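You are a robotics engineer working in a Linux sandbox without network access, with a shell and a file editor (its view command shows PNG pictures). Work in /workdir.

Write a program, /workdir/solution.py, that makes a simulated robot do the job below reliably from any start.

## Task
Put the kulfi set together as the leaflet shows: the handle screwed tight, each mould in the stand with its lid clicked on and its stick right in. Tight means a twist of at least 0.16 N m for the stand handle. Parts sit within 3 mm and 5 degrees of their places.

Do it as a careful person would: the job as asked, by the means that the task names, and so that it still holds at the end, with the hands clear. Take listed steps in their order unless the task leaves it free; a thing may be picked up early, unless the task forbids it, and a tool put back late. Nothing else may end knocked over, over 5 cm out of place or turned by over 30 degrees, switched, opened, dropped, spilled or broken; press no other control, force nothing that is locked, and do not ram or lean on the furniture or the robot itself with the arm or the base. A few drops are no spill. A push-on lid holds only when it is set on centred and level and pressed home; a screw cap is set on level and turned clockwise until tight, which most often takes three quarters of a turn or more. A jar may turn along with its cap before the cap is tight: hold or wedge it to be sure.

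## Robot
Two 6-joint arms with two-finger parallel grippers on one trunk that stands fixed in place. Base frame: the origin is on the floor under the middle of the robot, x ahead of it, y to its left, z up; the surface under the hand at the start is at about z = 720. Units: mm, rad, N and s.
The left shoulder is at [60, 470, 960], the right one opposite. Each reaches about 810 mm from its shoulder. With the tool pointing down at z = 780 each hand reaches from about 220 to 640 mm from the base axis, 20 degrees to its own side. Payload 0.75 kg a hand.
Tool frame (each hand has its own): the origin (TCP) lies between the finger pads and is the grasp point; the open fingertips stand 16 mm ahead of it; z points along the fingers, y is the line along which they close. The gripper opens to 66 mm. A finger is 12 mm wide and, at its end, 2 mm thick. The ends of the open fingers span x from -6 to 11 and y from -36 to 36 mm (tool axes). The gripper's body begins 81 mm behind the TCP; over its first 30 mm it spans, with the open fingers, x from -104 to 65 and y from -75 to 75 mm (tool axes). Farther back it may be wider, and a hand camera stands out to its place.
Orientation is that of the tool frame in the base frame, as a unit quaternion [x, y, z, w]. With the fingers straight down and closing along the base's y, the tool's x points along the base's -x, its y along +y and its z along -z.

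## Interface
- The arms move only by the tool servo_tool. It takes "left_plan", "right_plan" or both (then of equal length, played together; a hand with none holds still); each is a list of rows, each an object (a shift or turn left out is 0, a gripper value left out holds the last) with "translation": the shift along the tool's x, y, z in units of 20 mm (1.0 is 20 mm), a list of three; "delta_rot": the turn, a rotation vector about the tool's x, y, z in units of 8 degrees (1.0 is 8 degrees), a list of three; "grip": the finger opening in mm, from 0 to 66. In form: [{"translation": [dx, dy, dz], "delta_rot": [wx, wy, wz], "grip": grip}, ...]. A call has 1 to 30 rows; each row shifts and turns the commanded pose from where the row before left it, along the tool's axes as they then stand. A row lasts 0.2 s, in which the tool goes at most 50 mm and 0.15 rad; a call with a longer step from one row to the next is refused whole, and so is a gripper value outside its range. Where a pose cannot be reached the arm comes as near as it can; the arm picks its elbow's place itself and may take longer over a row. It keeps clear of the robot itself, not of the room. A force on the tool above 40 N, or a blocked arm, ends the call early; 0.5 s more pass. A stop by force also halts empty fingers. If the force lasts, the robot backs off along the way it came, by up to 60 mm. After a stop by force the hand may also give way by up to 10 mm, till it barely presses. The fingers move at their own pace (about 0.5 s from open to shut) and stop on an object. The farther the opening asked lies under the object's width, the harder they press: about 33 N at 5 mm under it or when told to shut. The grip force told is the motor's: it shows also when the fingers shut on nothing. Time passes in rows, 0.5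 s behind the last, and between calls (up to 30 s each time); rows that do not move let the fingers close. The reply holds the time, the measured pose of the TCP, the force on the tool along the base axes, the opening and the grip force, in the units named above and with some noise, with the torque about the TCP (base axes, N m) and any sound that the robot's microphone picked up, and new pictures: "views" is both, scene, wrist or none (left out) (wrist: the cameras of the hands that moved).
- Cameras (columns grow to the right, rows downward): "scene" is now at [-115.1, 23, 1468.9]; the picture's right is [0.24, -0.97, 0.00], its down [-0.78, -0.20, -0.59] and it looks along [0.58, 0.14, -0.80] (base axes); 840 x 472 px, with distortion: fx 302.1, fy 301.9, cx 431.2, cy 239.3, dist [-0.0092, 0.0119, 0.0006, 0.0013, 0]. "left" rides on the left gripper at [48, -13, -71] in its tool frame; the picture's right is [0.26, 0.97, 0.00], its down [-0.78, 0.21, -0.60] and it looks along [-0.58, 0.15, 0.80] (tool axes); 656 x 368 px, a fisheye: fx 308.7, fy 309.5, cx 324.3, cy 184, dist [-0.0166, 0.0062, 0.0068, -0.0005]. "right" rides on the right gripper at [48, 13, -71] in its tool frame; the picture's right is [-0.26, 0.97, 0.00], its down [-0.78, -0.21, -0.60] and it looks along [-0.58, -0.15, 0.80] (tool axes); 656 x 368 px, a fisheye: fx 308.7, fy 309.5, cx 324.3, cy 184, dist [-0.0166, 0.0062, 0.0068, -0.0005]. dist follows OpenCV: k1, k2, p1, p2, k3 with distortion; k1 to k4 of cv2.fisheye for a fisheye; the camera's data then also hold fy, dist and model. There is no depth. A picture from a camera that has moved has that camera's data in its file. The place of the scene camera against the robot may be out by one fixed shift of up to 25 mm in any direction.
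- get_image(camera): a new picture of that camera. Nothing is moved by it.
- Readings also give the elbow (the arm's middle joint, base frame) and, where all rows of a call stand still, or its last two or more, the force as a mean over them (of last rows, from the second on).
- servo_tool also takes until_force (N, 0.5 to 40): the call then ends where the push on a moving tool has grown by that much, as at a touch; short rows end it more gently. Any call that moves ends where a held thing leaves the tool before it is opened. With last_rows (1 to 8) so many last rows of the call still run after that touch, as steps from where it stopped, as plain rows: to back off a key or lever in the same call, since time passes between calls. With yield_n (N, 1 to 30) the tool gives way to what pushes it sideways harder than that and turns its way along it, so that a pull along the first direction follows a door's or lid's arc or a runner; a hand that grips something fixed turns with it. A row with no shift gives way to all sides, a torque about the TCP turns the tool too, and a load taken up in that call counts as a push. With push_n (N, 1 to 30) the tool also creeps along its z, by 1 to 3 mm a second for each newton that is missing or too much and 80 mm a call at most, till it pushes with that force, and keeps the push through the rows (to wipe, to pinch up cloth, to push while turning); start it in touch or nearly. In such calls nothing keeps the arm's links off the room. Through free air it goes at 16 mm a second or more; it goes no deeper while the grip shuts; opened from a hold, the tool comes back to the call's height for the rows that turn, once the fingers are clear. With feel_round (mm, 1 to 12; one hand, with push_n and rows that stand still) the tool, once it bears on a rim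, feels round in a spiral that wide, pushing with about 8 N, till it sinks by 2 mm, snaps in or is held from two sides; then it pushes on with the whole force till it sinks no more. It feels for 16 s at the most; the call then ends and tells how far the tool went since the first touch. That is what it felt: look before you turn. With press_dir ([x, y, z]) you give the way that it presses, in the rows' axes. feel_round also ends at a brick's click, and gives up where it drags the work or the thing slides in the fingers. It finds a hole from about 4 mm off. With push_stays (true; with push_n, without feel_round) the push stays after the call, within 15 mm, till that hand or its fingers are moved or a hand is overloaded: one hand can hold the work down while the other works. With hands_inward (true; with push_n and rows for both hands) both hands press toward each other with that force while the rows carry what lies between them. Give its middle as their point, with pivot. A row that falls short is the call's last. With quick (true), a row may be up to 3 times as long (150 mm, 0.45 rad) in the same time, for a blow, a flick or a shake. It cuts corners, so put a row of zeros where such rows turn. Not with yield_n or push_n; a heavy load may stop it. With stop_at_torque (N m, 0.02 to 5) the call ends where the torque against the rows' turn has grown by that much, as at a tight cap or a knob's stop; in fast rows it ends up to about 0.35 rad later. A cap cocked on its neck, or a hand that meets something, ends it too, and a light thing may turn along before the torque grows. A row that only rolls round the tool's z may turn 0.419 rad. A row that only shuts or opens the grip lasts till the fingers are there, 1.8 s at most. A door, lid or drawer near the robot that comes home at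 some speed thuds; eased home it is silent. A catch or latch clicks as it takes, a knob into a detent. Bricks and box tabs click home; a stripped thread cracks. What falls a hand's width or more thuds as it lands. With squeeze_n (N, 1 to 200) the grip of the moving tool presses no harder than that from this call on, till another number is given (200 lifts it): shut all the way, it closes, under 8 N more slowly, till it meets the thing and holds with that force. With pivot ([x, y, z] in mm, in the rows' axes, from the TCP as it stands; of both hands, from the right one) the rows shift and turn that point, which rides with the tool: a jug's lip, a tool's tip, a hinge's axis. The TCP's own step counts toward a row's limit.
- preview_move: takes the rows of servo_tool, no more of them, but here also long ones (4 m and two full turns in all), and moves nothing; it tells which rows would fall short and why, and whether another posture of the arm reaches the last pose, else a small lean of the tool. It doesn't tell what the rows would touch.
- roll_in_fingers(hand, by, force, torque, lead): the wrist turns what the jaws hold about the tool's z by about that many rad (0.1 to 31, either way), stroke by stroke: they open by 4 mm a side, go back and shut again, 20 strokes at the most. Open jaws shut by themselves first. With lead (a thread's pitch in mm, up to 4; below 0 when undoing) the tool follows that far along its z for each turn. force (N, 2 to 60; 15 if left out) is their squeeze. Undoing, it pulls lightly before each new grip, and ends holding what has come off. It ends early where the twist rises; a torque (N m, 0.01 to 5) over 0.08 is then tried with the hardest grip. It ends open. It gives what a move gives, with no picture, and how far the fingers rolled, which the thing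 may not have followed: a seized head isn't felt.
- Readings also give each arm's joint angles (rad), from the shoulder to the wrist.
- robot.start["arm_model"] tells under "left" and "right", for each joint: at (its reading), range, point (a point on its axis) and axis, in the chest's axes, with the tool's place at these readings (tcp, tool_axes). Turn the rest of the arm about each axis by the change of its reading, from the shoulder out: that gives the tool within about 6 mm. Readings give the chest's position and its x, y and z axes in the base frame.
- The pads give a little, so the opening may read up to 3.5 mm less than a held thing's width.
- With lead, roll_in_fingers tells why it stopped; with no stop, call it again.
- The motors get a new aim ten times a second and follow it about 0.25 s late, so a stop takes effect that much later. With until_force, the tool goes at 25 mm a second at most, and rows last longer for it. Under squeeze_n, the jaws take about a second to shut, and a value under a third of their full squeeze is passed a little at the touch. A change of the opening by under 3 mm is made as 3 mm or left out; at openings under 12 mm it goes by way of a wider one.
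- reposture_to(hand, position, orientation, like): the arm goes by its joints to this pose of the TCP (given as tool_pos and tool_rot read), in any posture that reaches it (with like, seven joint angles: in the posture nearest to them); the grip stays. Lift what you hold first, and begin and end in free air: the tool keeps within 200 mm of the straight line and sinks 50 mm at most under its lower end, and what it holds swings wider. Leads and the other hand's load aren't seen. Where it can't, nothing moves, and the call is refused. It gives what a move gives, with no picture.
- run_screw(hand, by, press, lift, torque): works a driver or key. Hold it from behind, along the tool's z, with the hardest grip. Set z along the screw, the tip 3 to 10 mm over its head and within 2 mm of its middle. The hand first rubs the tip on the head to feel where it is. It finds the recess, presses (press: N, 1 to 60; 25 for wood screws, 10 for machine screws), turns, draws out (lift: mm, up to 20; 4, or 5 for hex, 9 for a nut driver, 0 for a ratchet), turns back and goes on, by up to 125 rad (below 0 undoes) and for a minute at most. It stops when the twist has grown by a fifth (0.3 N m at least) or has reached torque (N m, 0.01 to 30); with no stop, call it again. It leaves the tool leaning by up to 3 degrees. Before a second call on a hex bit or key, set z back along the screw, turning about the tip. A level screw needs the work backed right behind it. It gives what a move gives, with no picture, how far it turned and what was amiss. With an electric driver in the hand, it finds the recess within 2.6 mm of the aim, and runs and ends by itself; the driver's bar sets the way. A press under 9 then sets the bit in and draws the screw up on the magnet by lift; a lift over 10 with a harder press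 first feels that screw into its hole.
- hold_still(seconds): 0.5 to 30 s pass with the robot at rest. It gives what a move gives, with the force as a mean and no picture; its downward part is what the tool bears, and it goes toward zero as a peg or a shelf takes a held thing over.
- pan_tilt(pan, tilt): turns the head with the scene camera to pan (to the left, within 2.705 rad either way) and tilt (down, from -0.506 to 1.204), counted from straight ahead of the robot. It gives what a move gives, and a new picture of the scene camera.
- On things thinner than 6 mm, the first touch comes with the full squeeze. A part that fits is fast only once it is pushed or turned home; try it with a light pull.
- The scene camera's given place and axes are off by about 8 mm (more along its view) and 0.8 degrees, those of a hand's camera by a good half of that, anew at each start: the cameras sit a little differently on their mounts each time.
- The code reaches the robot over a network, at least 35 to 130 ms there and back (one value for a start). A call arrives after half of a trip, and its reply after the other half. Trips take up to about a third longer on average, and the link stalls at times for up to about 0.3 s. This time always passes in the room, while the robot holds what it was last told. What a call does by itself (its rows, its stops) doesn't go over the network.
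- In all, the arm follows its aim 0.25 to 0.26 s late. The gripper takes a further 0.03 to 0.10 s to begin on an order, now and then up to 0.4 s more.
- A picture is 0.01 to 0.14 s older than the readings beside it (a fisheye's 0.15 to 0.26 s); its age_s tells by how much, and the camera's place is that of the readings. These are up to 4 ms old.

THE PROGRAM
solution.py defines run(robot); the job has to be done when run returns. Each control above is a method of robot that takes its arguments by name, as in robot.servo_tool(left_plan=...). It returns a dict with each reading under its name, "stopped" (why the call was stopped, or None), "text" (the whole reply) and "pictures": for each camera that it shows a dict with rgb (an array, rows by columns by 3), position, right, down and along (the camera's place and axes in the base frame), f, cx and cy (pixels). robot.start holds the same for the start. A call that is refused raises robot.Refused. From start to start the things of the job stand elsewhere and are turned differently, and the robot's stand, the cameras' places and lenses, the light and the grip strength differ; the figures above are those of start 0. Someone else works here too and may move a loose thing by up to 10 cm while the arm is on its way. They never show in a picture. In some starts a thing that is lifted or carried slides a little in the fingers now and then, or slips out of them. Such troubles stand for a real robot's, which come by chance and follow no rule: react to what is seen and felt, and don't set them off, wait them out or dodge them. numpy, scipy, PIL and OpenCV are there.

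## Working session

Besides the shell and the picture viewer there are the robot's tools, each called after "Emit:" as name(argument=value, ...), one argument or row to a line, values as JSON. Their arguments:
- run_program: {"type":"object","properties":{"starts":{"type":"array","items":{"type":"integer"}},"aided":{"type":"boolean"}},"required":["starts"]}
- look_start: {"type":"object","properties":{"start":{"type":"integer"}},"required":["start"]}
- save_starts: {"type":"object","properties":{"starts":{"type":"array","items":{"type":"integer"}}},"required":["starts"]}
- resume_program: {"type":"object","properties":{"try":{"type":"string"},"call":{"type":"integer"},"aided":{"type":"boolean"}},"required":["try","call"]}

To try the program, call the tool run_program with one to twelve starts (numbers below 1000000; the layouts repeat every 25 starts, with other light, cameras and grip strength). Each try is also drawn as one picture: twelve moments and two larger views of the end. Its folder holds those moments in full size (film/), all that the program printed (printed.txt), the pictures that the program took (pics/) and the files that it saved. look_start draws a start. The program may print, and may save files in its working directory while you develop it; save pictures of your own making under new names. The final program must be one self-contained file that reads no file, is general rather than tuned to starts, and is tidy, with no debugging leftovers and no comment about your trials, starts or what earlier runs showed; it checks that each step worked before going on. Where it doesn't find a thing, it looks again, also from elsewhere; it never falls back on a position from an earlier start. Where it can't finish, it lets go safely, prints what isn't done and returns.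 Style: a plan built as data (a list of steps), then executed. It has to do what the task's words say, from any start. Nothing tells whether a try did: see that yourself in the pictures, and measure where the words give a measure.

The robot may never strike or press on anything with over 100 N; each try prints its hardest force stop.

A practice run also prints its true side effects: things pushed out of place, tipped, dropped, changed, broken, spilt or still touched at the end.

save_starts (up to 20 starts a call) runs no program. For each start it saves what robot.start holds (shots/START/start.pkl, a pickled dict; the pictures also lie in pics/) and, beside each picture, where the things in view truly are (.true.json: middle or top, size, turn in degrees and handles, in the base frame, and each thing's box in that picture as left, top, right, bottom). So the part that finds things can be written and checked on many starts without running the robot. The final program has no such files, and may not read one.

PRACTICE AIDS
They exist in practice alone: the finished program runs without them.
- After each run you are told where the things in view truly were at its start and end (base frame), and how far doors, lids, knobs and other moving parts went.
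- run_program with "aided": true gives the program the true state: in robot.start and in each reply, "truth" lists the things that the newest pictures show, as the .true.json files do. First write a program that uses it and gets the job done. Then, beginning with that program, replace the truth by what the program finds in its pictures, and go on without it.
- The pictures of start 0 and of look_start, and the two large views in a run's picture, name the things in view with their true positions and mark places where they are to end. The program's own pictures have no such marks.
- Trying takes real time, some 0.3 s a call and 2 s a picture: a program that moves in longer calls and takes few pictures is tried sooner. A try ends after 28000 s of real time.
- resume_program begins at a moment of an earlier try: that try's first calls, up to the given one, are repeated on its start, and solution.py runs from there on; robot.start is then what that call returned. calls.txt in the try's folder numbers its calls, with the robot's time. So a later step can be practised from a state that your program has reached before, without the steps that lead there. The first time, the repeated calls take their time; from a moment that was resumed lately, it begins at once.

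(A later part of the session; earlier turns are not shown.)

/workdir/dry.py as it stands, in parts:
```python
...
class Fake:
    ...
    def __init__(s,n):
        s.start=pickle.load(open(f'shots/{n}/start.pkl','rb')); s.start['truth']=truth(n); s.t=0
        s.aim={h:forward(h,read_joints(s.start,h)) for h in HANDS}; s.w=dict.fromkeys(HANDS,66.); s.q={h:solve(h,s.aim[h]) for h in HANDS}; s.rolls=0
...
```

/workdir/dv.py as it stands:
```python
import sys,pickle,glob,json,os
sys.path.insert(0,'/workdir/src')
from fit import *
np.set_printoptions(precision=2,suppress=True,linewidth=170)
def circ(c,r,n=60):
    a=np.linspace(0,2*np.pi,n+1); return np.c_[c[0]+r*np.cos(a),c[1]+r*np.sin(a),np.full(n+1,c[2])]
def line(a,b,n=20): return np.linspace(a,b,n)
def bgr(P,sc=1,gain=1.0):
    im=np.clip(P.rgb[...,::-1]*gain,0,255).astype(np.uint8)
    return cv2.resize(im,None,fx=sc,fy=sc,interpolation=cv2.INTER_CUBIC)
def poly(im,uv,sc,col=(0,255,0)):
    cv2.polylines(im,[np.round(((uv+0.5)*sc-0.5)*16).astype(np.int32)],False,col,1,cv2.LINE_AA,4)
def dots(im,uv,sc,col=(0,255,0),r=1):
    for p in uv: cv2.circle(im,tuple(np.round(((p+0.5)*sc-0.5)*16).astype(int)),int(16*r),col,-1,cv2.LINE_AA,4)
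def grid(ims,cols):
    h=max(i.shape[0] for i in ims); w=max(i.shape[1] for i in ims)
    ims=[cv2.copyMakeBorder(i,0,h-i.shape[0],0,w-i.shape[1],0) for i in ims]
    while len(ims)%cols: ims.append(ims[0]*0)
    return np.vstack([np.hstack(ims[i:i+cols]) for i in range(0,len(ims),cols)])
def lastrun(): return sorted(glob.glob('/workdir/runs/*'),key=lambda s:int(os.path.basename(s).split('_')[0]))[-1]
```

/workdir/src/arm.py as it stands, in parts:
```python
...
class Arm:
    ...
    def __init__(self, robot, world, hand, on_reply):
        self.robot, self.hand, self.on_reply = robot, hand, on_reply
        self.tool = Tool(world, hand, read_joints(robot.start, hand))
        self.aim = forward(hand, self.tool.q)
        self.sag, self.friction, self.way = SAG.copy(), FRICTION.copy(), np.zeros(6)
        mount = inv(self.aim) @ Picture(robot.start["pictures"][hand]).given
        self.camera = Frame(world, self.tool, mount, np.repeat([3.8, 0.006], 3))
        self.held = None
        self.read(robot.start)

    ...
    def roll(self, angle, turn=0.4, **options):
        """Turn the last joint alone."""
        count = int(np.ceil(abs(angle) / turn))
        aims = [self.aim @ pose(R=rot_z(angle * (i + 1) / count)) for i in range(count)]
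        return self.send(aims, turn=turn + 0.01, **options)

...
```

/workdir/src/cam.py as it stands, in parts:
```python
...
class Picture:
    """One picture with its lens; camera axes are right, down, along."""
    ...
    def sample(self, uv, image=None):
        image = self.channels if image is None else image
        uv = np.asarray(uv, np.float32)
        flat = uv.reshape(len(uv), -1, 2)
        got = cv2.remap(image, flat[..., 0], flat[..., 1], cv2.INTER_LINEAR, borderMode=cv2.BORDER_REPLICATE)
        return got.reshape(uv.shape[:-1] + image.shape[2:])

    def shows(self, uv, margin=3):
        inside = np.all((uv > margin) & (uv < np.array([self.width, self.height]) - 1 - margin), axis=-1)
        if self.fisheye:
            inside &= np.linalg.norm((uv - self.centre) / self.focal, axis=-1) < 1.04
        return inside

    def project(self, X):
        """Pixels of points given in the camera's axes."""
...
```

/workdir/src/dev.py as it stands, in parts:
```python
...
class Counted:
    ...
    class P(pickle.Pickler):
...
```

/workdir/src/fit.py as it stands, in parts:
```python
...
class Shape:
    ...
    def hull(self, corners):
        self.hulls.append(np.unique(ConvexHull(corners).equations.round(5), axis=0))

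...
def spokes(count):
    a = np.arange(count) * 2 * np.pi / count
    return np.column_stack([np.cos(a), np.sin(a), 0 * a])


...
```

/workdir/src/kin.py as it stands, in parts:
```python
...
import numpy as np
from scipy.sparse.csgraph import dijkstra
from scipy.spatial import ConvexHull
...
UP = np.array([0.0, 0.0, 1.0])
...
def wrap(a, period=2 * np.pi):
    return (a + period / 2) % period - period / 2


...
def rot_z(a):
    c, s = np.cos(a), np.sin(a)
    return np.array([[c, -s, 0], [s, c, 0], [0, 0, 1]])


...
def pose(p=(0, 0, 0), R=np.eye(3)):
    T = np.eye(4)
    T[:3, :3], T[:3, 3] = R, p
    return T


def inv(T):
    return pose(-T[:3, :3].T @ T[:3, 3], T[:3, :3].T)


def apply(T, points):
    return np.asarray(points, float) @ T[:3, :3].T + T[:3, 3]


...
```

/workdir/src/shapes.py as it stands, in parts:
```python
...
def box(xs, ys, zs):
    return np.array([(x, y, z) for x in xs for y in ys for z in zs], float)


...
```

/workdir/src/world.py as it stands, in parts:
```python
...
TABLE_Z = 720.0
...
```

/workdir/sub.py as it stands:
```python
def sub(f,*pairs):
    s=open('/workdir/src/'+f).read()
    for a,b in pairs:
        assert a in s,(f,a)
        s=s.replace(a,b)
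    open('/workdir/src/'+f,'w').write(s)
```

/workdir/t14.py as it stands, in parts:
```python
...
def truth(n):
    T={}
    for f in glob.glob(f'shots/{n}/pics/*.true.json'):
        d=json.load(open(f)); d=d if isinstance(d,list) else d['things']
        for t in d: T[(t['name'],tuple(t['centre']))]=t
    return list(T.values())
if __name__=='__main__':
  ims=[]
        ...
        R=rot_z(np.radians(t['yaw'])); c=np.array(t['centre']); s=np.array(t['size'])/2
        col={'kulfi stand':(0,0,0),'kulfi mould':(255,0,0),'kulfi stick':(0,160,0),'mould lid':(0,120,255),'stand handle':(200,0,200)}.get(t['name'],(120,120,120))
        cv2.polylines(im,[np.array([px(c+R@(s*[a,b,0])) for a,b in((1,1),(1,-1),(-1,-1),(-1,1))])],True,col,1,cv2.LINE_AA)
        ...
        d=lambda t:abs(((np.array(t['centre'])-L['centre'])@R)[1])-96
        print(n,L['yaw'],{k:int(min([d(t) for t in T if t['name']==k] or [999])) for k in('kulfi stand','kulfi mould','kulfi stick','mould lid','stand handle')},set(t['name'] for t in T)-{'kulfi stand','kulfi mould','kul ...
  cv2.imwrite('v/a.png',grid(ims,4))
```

```bash
cd /workdir && cat > t18.py <<'EOF'
from dv import *
from t14 import truth
ims=[]
for n in list(range(25,45)):
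    st=pickle.load(open(f'shots/{n}/start.pkl','rb')); P=Picture(st['pictures']['scene'])
    s=[t for t in truth(n) if t['name']=='kulfi stand']
    c=P.project(apply(inv(P.given),s[0]['centre'] if s else [450,0,750])).astype(int)
    im=np.ascontiguousarray(P.rgb[max(0,c[1]-140):c[1]+110,c[0]-190:c[0]+190,::-1]); cv2.putText(im,str(n),(5,15),0,.5,(0,255,255)); ims.append(im)
cv2.imwrite('v/a.png',grid(ims,4))
EOF
python3 t18.py; ls runs/017_start7/pics | head -8; python3 -c "
import pickle
st=pickle.load(open('shots/25/start.pkl','rb')); print(st.keys()); print({k:v for k,v in st['pictures']['scene'].items() if k!='rgb'})
for n in (0,1,2,3,25,26,27): 
    st=pickle.load(open(f'shots/{n}/start.pkl','rb')); print(n,[st[k] for k in st if k.startswith('head')],st['pictures']['scene']['position'],st['left_tool_pos'],st['right_tool_pos'])
"
```

```text
000_left.json
000_left.png
000_right.json
000_right.png
000_scene.json
000_scene.png
006_scene.json
006_scene.png
dict_keys(['stopped', 'text', 'time', 'left_tool_pos', 'left_tool_rot', 'left_force', 'left_moment', 'left_gripper_width', 'left_finger_force', 'left_joint angles', 'left_elbow', 'right_tool_pos', 'right_tool_rot', 'right_force', 'right_moment', 'right_gripper_width', 'right_finger_force', 'right_joint angles', 'right_elbow', 'chest position', 'chest axes', 'head pan, tilt', 'pictures', 'arm_model'])
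{'position': array([-106.1,    5.9, 1476.5]), 'right': array([ 0.0577, -0.9983,  0.    ]), 'down': array([-0.7545, -0.0436, -0.6549]), 'along': array([ 0.6538,  0.0378, -0.7557]), 'f': 348.5, 'cx': 431.2, 'cy': 239.3, 'fy': 348.3, 'dist': array([-0.0092,  0.0119,  0.0006,  0.0013,  0.    ]), 'model': 'radial', 'age_s': 0.031}
0 [[0.246, 0.934]] [-115.1   23.  1468.9] [443.7, 352.1, 1004.9] [343.4, -76.6, 996.1]
1 [[-0.086, 1.019]] [-120.2   -7.3 1461.2] [327.4, 132.7, 1002.1] [327.0, -133.5, 1025.3]
2 [[0.07, 1.037]] [-121.9    6.  1459.7] [338.6, 98.7, 990.2] [354.1, -221.5, 1038.2]
3 [[-0.133, 0.887]] [-109.2  -13.  1473.6] [348.3, 57.6, 1022.1] [434.1, -251.3, 975.1]
25 [[0.058, 0.857]] [-106.1    5.9 1476.5] [331.9, 308.6, 1041.4] [346.5, -57.8, 978.6]
26 [[-0.026, 1.101]] [-127.9   -2.1 1454.5] [267.5, 111.5, 1065.9] [317.6, -155.7, 1019.6]
27 [[0.068, 0.785]] [-100.8    7.3 1484. ] [348.1, 53.9, 987.2] [343.4, -238.0, 1032.3]
```

View /workdir/v/a.png

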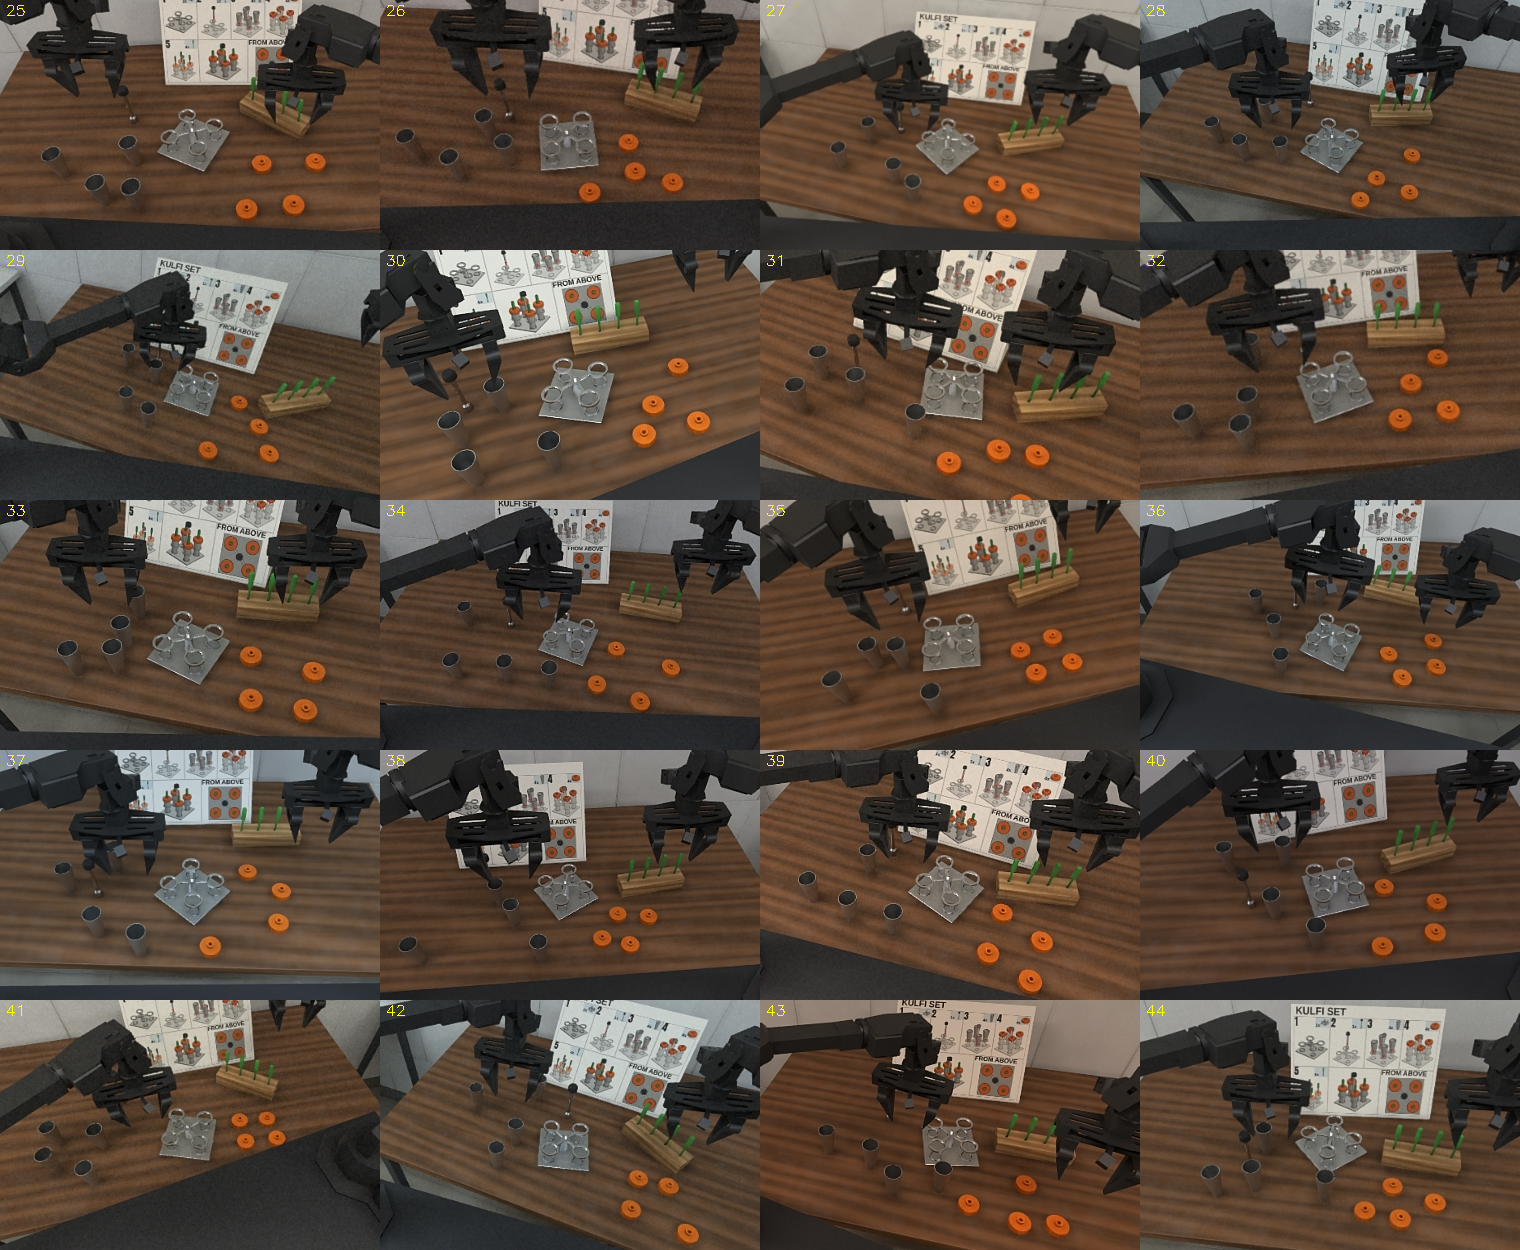

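```bash
cd /workdir && cat > t19.py <<'EOF'
from dv import *
from t14 import truth
ims=[]
for n in (37,43,30,35,29,42):
    st=pickle.load(open(f'shots/{n}/start.pkl','rb')); P=Picture(st['pictures']['scene'])
    s=[t for t in truth(n) if t['name']=='kulfi stand']
    c=P.project(apply(inv(P.given),s[0]['centre'])).astype(int)
    L=np.log(cv2.GaussianBlur(P.rgb.astype(np.float32),(0,0),0.6)+8)
    X,Y=np.meshgrid(np.arange(300,600,5.),np.arange(-400,400,5.),indexing='ij'); W=np.stack([X,Y,0*X+720],-1)
    wood=np.median(P.sample(P.project(apply(inv(P.given),W)),L).reshape(-1,3),0); L-=wood
    l=L.mean(2); u=L[...,0]-L[...,2]; v=L[...,1]-0.45*L[...,0]-0.55*L[...,2]
    print(n,np.exp(wood),np.median(u),np.median(v))
    for f in (l*150,u*130,v*500):
        im=np.clip(128+f,0,255).astype(np.uint8)[max(0,c[1]-110):c[1]+80,c[0]-170:c[0]+170]; ims.append(cv2.resize(cv2.merge([im]*3),None,fx=1.5,fy=1.5,interpolation=cv2.INTER_CUBIC))
cv2.imwrite('v/a.png',grid(ims,3))
EOF
python3 t19.py
```

```text
37 [103.06  83.66  65.91] -0.5827584 -0.023087226
43 [96.31 64.56 43.23] -0.57790184 -0.03047055
30 [111.04  84.5   62.62] -0.58395505 -0.022840023
35 [101.2   70.67  48.75] -0.59516406 -0.027522147
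29 [93.68 73.01 54.31] -0.581421 -0.025336752
42 [95.29 74.86 56.63] -0.5658668 -0.020105625
```

View /workdir/v/a.png

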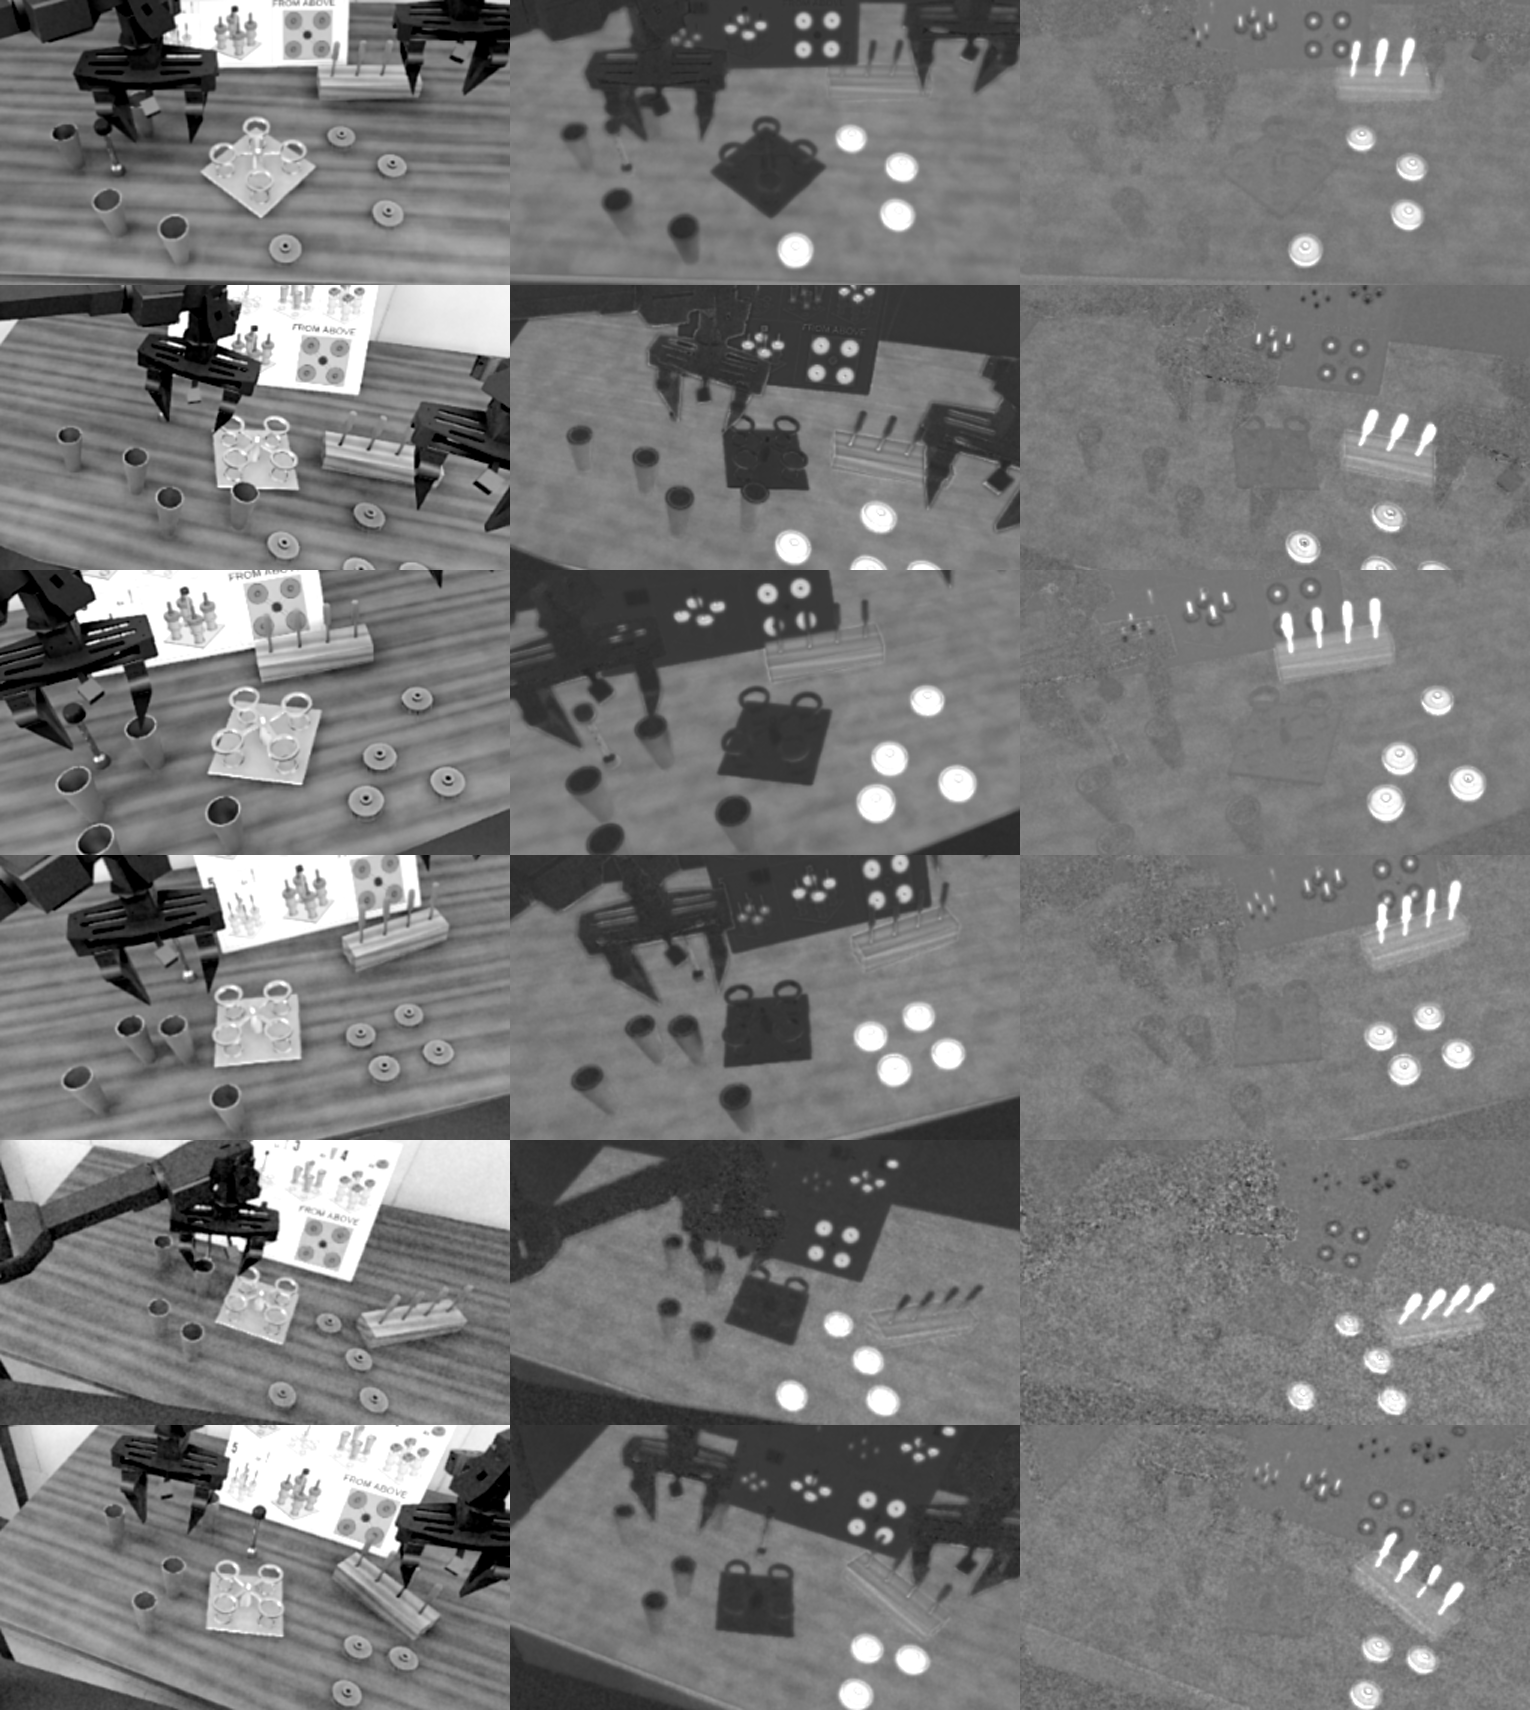

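```bash
cd /workdir && cat > src/spot.py <<'EOF'
from world import *  #dev
# ---------------------------------------------------------------- spotting things on the table by colour

WOOD, GREY, DARK, PALE, ORANGE, GREEN, BEECH = range(7)


def ramp(value, low, high):
    return np.clip((value - low) / (high - low), 0, 1)


def ring(r, z, count=10):
    return r * spokes(count) + z * UP


def column(*heights):
    return np.outer(heights, UP)


def frame_of(x, y, z):
    corners = np.array([(x, y, z), (-x, y, z), (-x, -y, z), (x, -y, z)], float)
    return np.vstack([np.linspace(a, b, 2 + int(np.linalg.norm(b - a) / 35))[1:]
                      for a, b in zip(corners, np.roll(corners, 1, 0))])


def table_grid(xs, ys, pitch):
    return box(np.arange(*xs, pitch), np.arange(*ys, pitch), [TABLE_Z])


# Marks: points in a thing's own axes, a colour and whether they show it.
STAND_MARKS = [(column(6), PALE, 1), (ring(125, 0, 4), PALE, 0), (frame_of(66, 66, 6), GREY, 1),
               (frame_of(60, 60, 6), PALE, 1), (frame_of(82, 82, 3), GREY, 0)]
HANDLE_MARKS = [(column(118), DARK, 1), (ring(7, 118), DARK, 1), (ring(24, 118), DARK, 0), (column(8, 13, 18), GREY, 1),
                (column(8, 13), DARK, 0), (ring(25, 5), WOOD, 1)]
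MOULD_MARKS = [(column(89), DARK, 1), (ring(12, 89), DARK, 1), (ring(17, 89), GREY, 1), (ring(16, 89), PALE, 0),
               (ring(31, 89), DARK, 0), (column(10, 25, 40), DARK, 0)]
LID_MARKS = [(ring(18, 14, 3), ORANGE, 1), (ring(21, 12), ORANGE, 1), (ring(34, 7), ORANGE, 0), (ring(38, 3), WOOD, 1)]
STICK_MARKS = [(column(95), GREEN, 1), (column(80, 90, 100, 110), GREEN, 1), (column(48, 56, 64, 72), GREEN, 1),
               (column(132), GREEN, 0), (column(25), GREEN, 0), (ring(18, 40), WOOD, 1)]
BLOCK_MARKS = [(ring(22, 40, 3), BEECH, 1), (frame_of(94, 24, 40), BEECH, 1), (frame_of(94, 24, 4), BEECH, 1),
               (frame_of(116, 58, 20), BEECH, 0)]
LEAFLET_MARKS = [(box([8], [0], [12]), PALE, 1), (box([-10], [-100, 0, 100], [0]), WOOD, 1),
                 (box([5], np.linspace(-200, 200, 21), [8]), PALE, 1), (box([-8], np.linspace(-200, 200, 21), [0]), WOOD, 1),
                 (box([100], np.linspace(-200, 200, 9), [150]), PALE, 1), (box([13], [-225, 225], [20]), PALE, 0)]


class Overview:
    """A picture's colours, told by how they differ from the table's wood, and the camera that took it."""

    def __init__(self, picture, camera, table):
        self.picture, self.camera = picture, camera
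        log = np.log(cv2.GaussianBlur(picture.rgb.astype(np.float32), (0, 0), 0.6) + 8)
        uv = self.pixels(table)
        samples = picture.sample(uv[picture.shows(uv)][::7], log)
        warm = samples[:, 0] - samples[:, 2]
        log -= np.median(samples[warm > np.percentile(warm, 85) - 0.25], axis=0)
        light, warmth, green = log.mean(2), log[..., 0] - log[..., 2], log @ np.float32([-0.45, 1, -0.55])
        grey, orange = ramp(-warmth, 0.12, 0.4), ramp(warmth, 0.2, 0.55)
        leafy = ramp(green, 0.1, 0.26) * ramp(-warmth, -0.25, -0.1)
        wood = (1 - grey) * (1 - orange) * (1 - leafy)
        self.maps = [wood, grey, ramp(-light, 0.1, 0.35) * ramp(-warmth, 0.05, 0.25), grey * ramp(light, 0, 0.25), orange,
                     leafy, ramp(cv2.GaussianBlur(green, (0, 0), 1.2), 0.015, 0.06) * (1 - orange)]

    def pixels(self, points):
        return self.picture.project(apply(inv(self.camera.at), points))

    def colour(self, points, colour):
        uv = self.pixels(points)
        return map_coordinates(self.maps[colour], [uv[..., 1], uv[..., 0]], order=1, cval=0.3)

    def table_top(self):
        """The half planes, in pixels, that bound the largest stretch of wood."""
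        wood = cv2.morphologyEx(np.uint8(self.maps[WOOD] > 0.7), cv2.MORPH_OPEN, np.ones((7, 7)))
        _, labels, stats, _ = cv2.connectedComponentsWithStats(wood)
        return ConvexHull(np.argwhere(labels == 1 + np.argmax(stats[1:, cv2.CC_STAT_AREA]))[:, ::-1]).equations

    def spot(self, marks, places, turns, count=8):
        """The poses on these places at which the marks fit best, each with a score up to 1."""
        found = []
        for turn in turns:
            left, score = places, np.ones(len(places))
            for points, colour, shown in marks:
                share = self.colour(left[:, None] + points @ rot_z(turn).T, colour).mean(1)
                score *= share if shown else 1 - share
                left, score = left[score > 0.08], score[score > 0.08]
            found.append(np.column_stack([score, left, np.full(len(left), turn)]))
        found, best = np.vstack(found), []
        while len(found) and len(best) < count:
            top = found[np.argmax(found[:, 0])]
            distance = np.linalg.norm(found[:, 1:4] - top[1:4], axis=1)
            like = found[(distance < 20) & (found[:, 0] > 0.93 * top[0]) & (np.abs(found[:, 4] - top[4]) < 0.3)].mean(0)
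            best.append((top[0], pose(like[1:4], rot_z(like[4]))))
            found = found[distance > 32]
        return best
EOF
python3 - <<'EOF'
import sys; sys.path.insert(0,'/workdir')
from sub import sub
sub('kin.py',('from scipy.sparse','from scipy.ndimage import map_coordinates\nfrom scipy.sparse'))
EOF
cat > t20.py <<'EOF'
from dv import *
from spot import *
from t14 import truth
import time
K={'kulfi stand':(STAND_MARKS,np.radians(np.arange(0,90,5)),1),'stand handle':(HANDLE_MARKS,[0],1),'kulfi mould':(MOULD_MARKS,[0],4),'mould lid':(LID_MARKS,[0],4),'kulfi stick':(STICK_MARKS,[0],4),'stick block':(BLOCK_MARKS,np.radians(np.arange(0,180,6)),1),'leaflet':(LEAFLET_MARKS,np.radians(np.arange(-60,61,3)),1)}
class C: pass
def load(f):
    d=json.load(open(f.replace('.png','.json'))); d['rgb']=cv2.imread(f)[...,::-1]; return Picture(d)
def test(P,T,tag):
    c=C(); c.at=P.given; t0=time.time()
    O=Overview(P,c,table_grid((300,600),(-400,400),4)); hull=O.table_top()
    G=table_grid((150,1000),(-800,800),4); G=G[(O.pixels(G)@hull[:,:2].T+hull[:,2]).max(1)<0]
    out=[tag]; off=None
    for name,(m,turns,n) in K.items():
        r=O.spot(m,G,turns,n+1); tt=[t for t in T if t['name']==name]; s=name.split()[-1][:3]+':'
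        for sc,X in r:
            if name=='leaflet': X=X@pose((96,0,0))
            if off is None: off=X[:2,3]-tt[0]['centre'][:2]
            d=[np.linalg.norm(X[:2,3]-off-t['centre'][:2]) for t in tt]; e=min(d or [999])
            s+=' %d'%(sc*100)+('/%d'%e if e<25 else '/X')
            if len(turns)>1 and e<25: s+='/%+d'%wrap(np.degrees(np.arctan2(X[1,0],X[0,0]))-tt[0]['yaw'],90)
        out.append(s)
    print(' | '.join(out),'%.1fs'%(time.time()-t0))
if __name__=='__main__':
  for n in (0,7,14): test(load(f'runs/017_start{n}/pics/006_scene.png'),truth(n),'P%d'%n)
  for n in range(25,45):
    st=pickle.load(open(f'shots/{n}/start.pkl','rb')); test(Picture(st['pictures']['scene']),truth(n),str(n))
EOF
python3 t20.py
```

```text
P0 | sta: 75/0/+0 49/X | han: 83/6 48/X | mou: 92/10 87/14 60/X 59/X 59/12 | lid: 92/15 91/11 72/7 72/15 16/X | sti: 91/14 90/16 89/13 87/12 24/X | blo: 63/10/+1 47/X | lea: 85/X 80/X 2.7s
P7 | sta: 92/0/-2 57/X | han: 88/4 28/X | mou: 93/4 82/3 79/3 63/X 59/0 | lid: 97/2 92/1 83/2 74/2 16/X | sti: 96/2 94/1 94/1 92/3 30/X | blo: 46/4/+1 43/X | lea: 88/9/+0 65/X 3.0s
P14 | sta: 81/0/-1 49/X | han: 85/1 33/X | mou: 96/9 86/6 85/5 78/6 59/X | lid: 96/5 88/5 86/6 83/3 15/X | sti: 95/5 93/4 93/3 89/2 23/X | blo: 51/4/+0 38/X | lea: 92/4/-2 84/X 3.1s
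25 | sta: 89/0/+0 47/X | han: 65/1 24/X | mou: 86/4 76/6 70/X 63/X 61/4 | lid: 98/5 98/6 92/3 82/6 14/X | sti: 93/8 91/7 86/8 11/X | blo: 40/X 36/X | lea: 67/X 61/X 2.1s
26 | sta: 98/0/+0 64/X | han: 89/0 50/X | mou: 96/5 90/3 80/2 75/3 63/X | lid: 95/4 89/3 87/3 69/1 14/X | sti: 94/5 90/5 88/5 88/4 32/X | blo: 59/5/-1 48/X | lea: 69/X 67/X 2.4s
27 | sta: 83/0/+0 45/X | han: 45/0 37/X | mou: 95/2 91/1 83/0 81/3 56/X | lid: 97/3 88/2 87/3 83/2 16/X | sti: 88/9 88/7 85/4 84/5 | blo: 56/14/+9 42/X | lea: 56/X 55/X 1.9s
28 | sta: 83/0/-2 48/X | han: 56/2 19/X | mou: 98/4 89/3 82/6 69/X 58/X | lid: 92/2 92/1 89/0 76/2 16/X | sti: 93/2 92/2 90/1 73/14 25/X | blo: 58/6/+1 49/X | lea: 66/X 53/X 2.2s
29 | sta: 94/0/-1 45/X | han: 17/X 16/X | mou: 92/7 77/6 71/5 65/X 65/X | lid: 93/9 89/8 73/5 71/3 16/X | sti: 89/11 88/8 87/6 84/10 9/X | blo: 65/13/+0 53/X | lea: 38/X 36/X 2.1s
30 | sta: 85/0/+0 49/X | han: 60/1 38/X | mou: 95/7 94/3 89/X 82/6 72/4 | lid: 95/6 94/5 88/3 79/5 17/X | sti: 95/6 93/6 93/4 92/6 26/X | blo: 67/1/+3 49/X | lea: 73/X 72/X 2.6s
31 | sta: 69/0/+4 39/X | han: 41/X 38/X | mou: 90/18 87/4 81/22 68/X 63/X | lid: 92/2 87/1 84/5 68/4 16/X | sti: 97/9 96/16 94/9 81/12 31/X | blo: 51/11/-1 41/X | lea: 53/X 45/X 2.1s
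32 | sta: 88/0/+0 54/X | han: 24/X 24/X | mou: 96/12 94/10 68/X 66/10 61/X | lid: 89/2 83/7 77/7 59/12 25/17 | sti: 96/15 96/12 95/16 93/9 17/X | blo: 56/12/+5 46/X | lea: 64/X 61/X 2.5s
33 | sta: 91/0/+1 48/X | han: 19/X 19/X | mou: 84/4 82/3 80/2 61/4 59/X | lid: 99/4 98/6 91/8 91/4 16/X | sti: 97/5 94/8 92/6 91/7 21/X | blo: 49/X 45/X | lea: 85/X 78/X 2.4s
34 | sta: 81/0/+1 44/X | han: 59/8 36/X | mou: 97/7 96/7 80/9 68/X 64/X | lid: 92/6 81/8 80/5 78/6 16/X | sti: 93/8 92/9 91/9 90/13 28/X | blo: 54/6/-1 49/X | lea: 29/X 27/X 1.9s
35 | sta: 92/0/+1 60/X | han: 42/X 41/X | mou: 99/6 95/9 93/4 85/6 62/X | lid: 86/9 78/6 77/5 71/8 17/X | sti: 94/11 93/9 91/16 91/12 15/X | blo: 54/6/+0 49/X | lea: 81/2/+0 67/X 2.9s
36 | sta: 87/0/+1 57/X | han: 43/9 24/X | mou: 99/3 92/0 71/1 68/0 68/X | lid: 86/5 82/6 78/7 72/6 16/X | sti: 94/5 88/8 79/5 27/X 23/X | blo: 46/X 40/X | lea: 21/X 18/X 1.7s
37 | sta: 81/0/+2 42/X | han: 57/13 40/X | mou: 99/8 96/11 75/12 62/X 59/X | lid: 96/6 88/9 74/10 67/10 17/23 | sti: 92/23 91/21 85/15 39/X 21/X | blo: 49/11/+2 47/X | lea: 66/X 60/X 2.4s
38 | sta: 83/0/+0 46/X | han: 44/X 38/X | mou: 99/11 86/4 85/6 75/X 68/X | lid: 91/9 89/8 82/7 79/10 16/X | sti: 95/9 91/12 90/11 90/7 34/X | blo: 44/8/+5 41/X | lea: 49/X 38/X 2.4s
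39 | sta: 86/0/-1 46/X | han: 49/X 25/X | mou: 95/2 94/4 88/4 83/5 61/X | lid: 96/4 92/6 86/5 85/2 16/X | sti: 96/3 94/2 93/3 89/1 12/X | blo: 58/3/+0 43/X | lea: 47/X 41/X 2.4s
40 | sta: 77/0/-1 53/X | han: 77/8 41/X | mou: 97/9 96/8 77/X 73/X 72/10 | lid: 97/6 79/7 76/5 70/8 16/X | sti: 91/10 90/16 89/12 89/14 29/X | blo: 63/5/-2 49/X | lea: 65/X 57/X 2.4s
41 | sta: 74/0/+1 51/X | han: 29/X 25/X | mou: 97/12 89/19 79/18 78/14 58/X | lid: 70/10 63/11 59/15 53/16 18/14 | sti: 89/24 89/23 87/22 80/23 22/X | blo: 58/15/-1 48/X | lea: 61/X 58/X 2.3s
42 | sta: 95/0/+0 63/X | han: 84/5 39/X | mou: 92/5 84/3 77/9 64/X 62/X | lid: 97/8 94/5 90/3 87/7 16/X | sti: 96/6 94/4 94/6 59/5 20/X | blo: 54/5/-2 46/X | lea: 75/X 69/X 2.5s
43 | sta: 81/0/-3 51/X | han: 36/X 22/X | mou: 95/3 93/4 92/3 91/4 65/X | lid: 96/4 86/5 83/3 75/3 15/X | sti: 94/5 91/2 89/2 20/X 20/X | blo: 46/X 45/X | lea: 51/X 47/X 2.0s
44 | sta: 78/0/+0 50/X | han: 33/X 32/X | mou: 96/6 92/7 81/8 64/X 60/2 | lid: 93/13 91/12 79/13 77/10 16/X | sti: 96/14 96/12 93/9 89/6 43/X | blo: 59/13/+0 44/X | lea: 90/X 68/X 2.5s
```

```bash
cd /workdir && cat > t21.py <<'EOF'
from t20 import *
ims=[]
for f in sys.argv[1:]:
    P=load(f); c=C(); c.at=P.given
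    O=Overview(P,c,table_grid((300,600),(-400,400),4)); hull=O.table_top()
    G=table_grid((150,1000),(-800,800),4); G=G[(O.pixels(G)@hull[:,:2].T+hull[:,2]).max(1)<0]
    im=bgr(P,3,1.3)
    for name,(m,turns,n) in K.items():
        for sc,X in O.spot(m,G,turns,n+2*(name=='kulfi mould')):
            if name in('leaflet','stick block'):
                for pts,_,sh in m: dots(im,O.pixels(apply(X,pts)),3,(0,255,0) if sh else (0,0,255))
            cv2.putText(im,name.split()[-1][:2]+'%d'%(sc*100),tuple((O.pixels(X[:3,3])*3+(8,8)).astype(int)),0,.45,(0,255,255))
    uv=O.pixels(G); a,b=(uv.min(0)*3).astype(int),(uv.max(0)*3).astype(int); ims.append(im[max(0,a[1]-60):b[1],max(0,a[0]):b[0]])
cv2.imwrite('v/a.png',grid(ims,1))
EOF
python3 t21.py runs/017_start{0,7}/pics/006_scene.png
```

```text
(no output)
```

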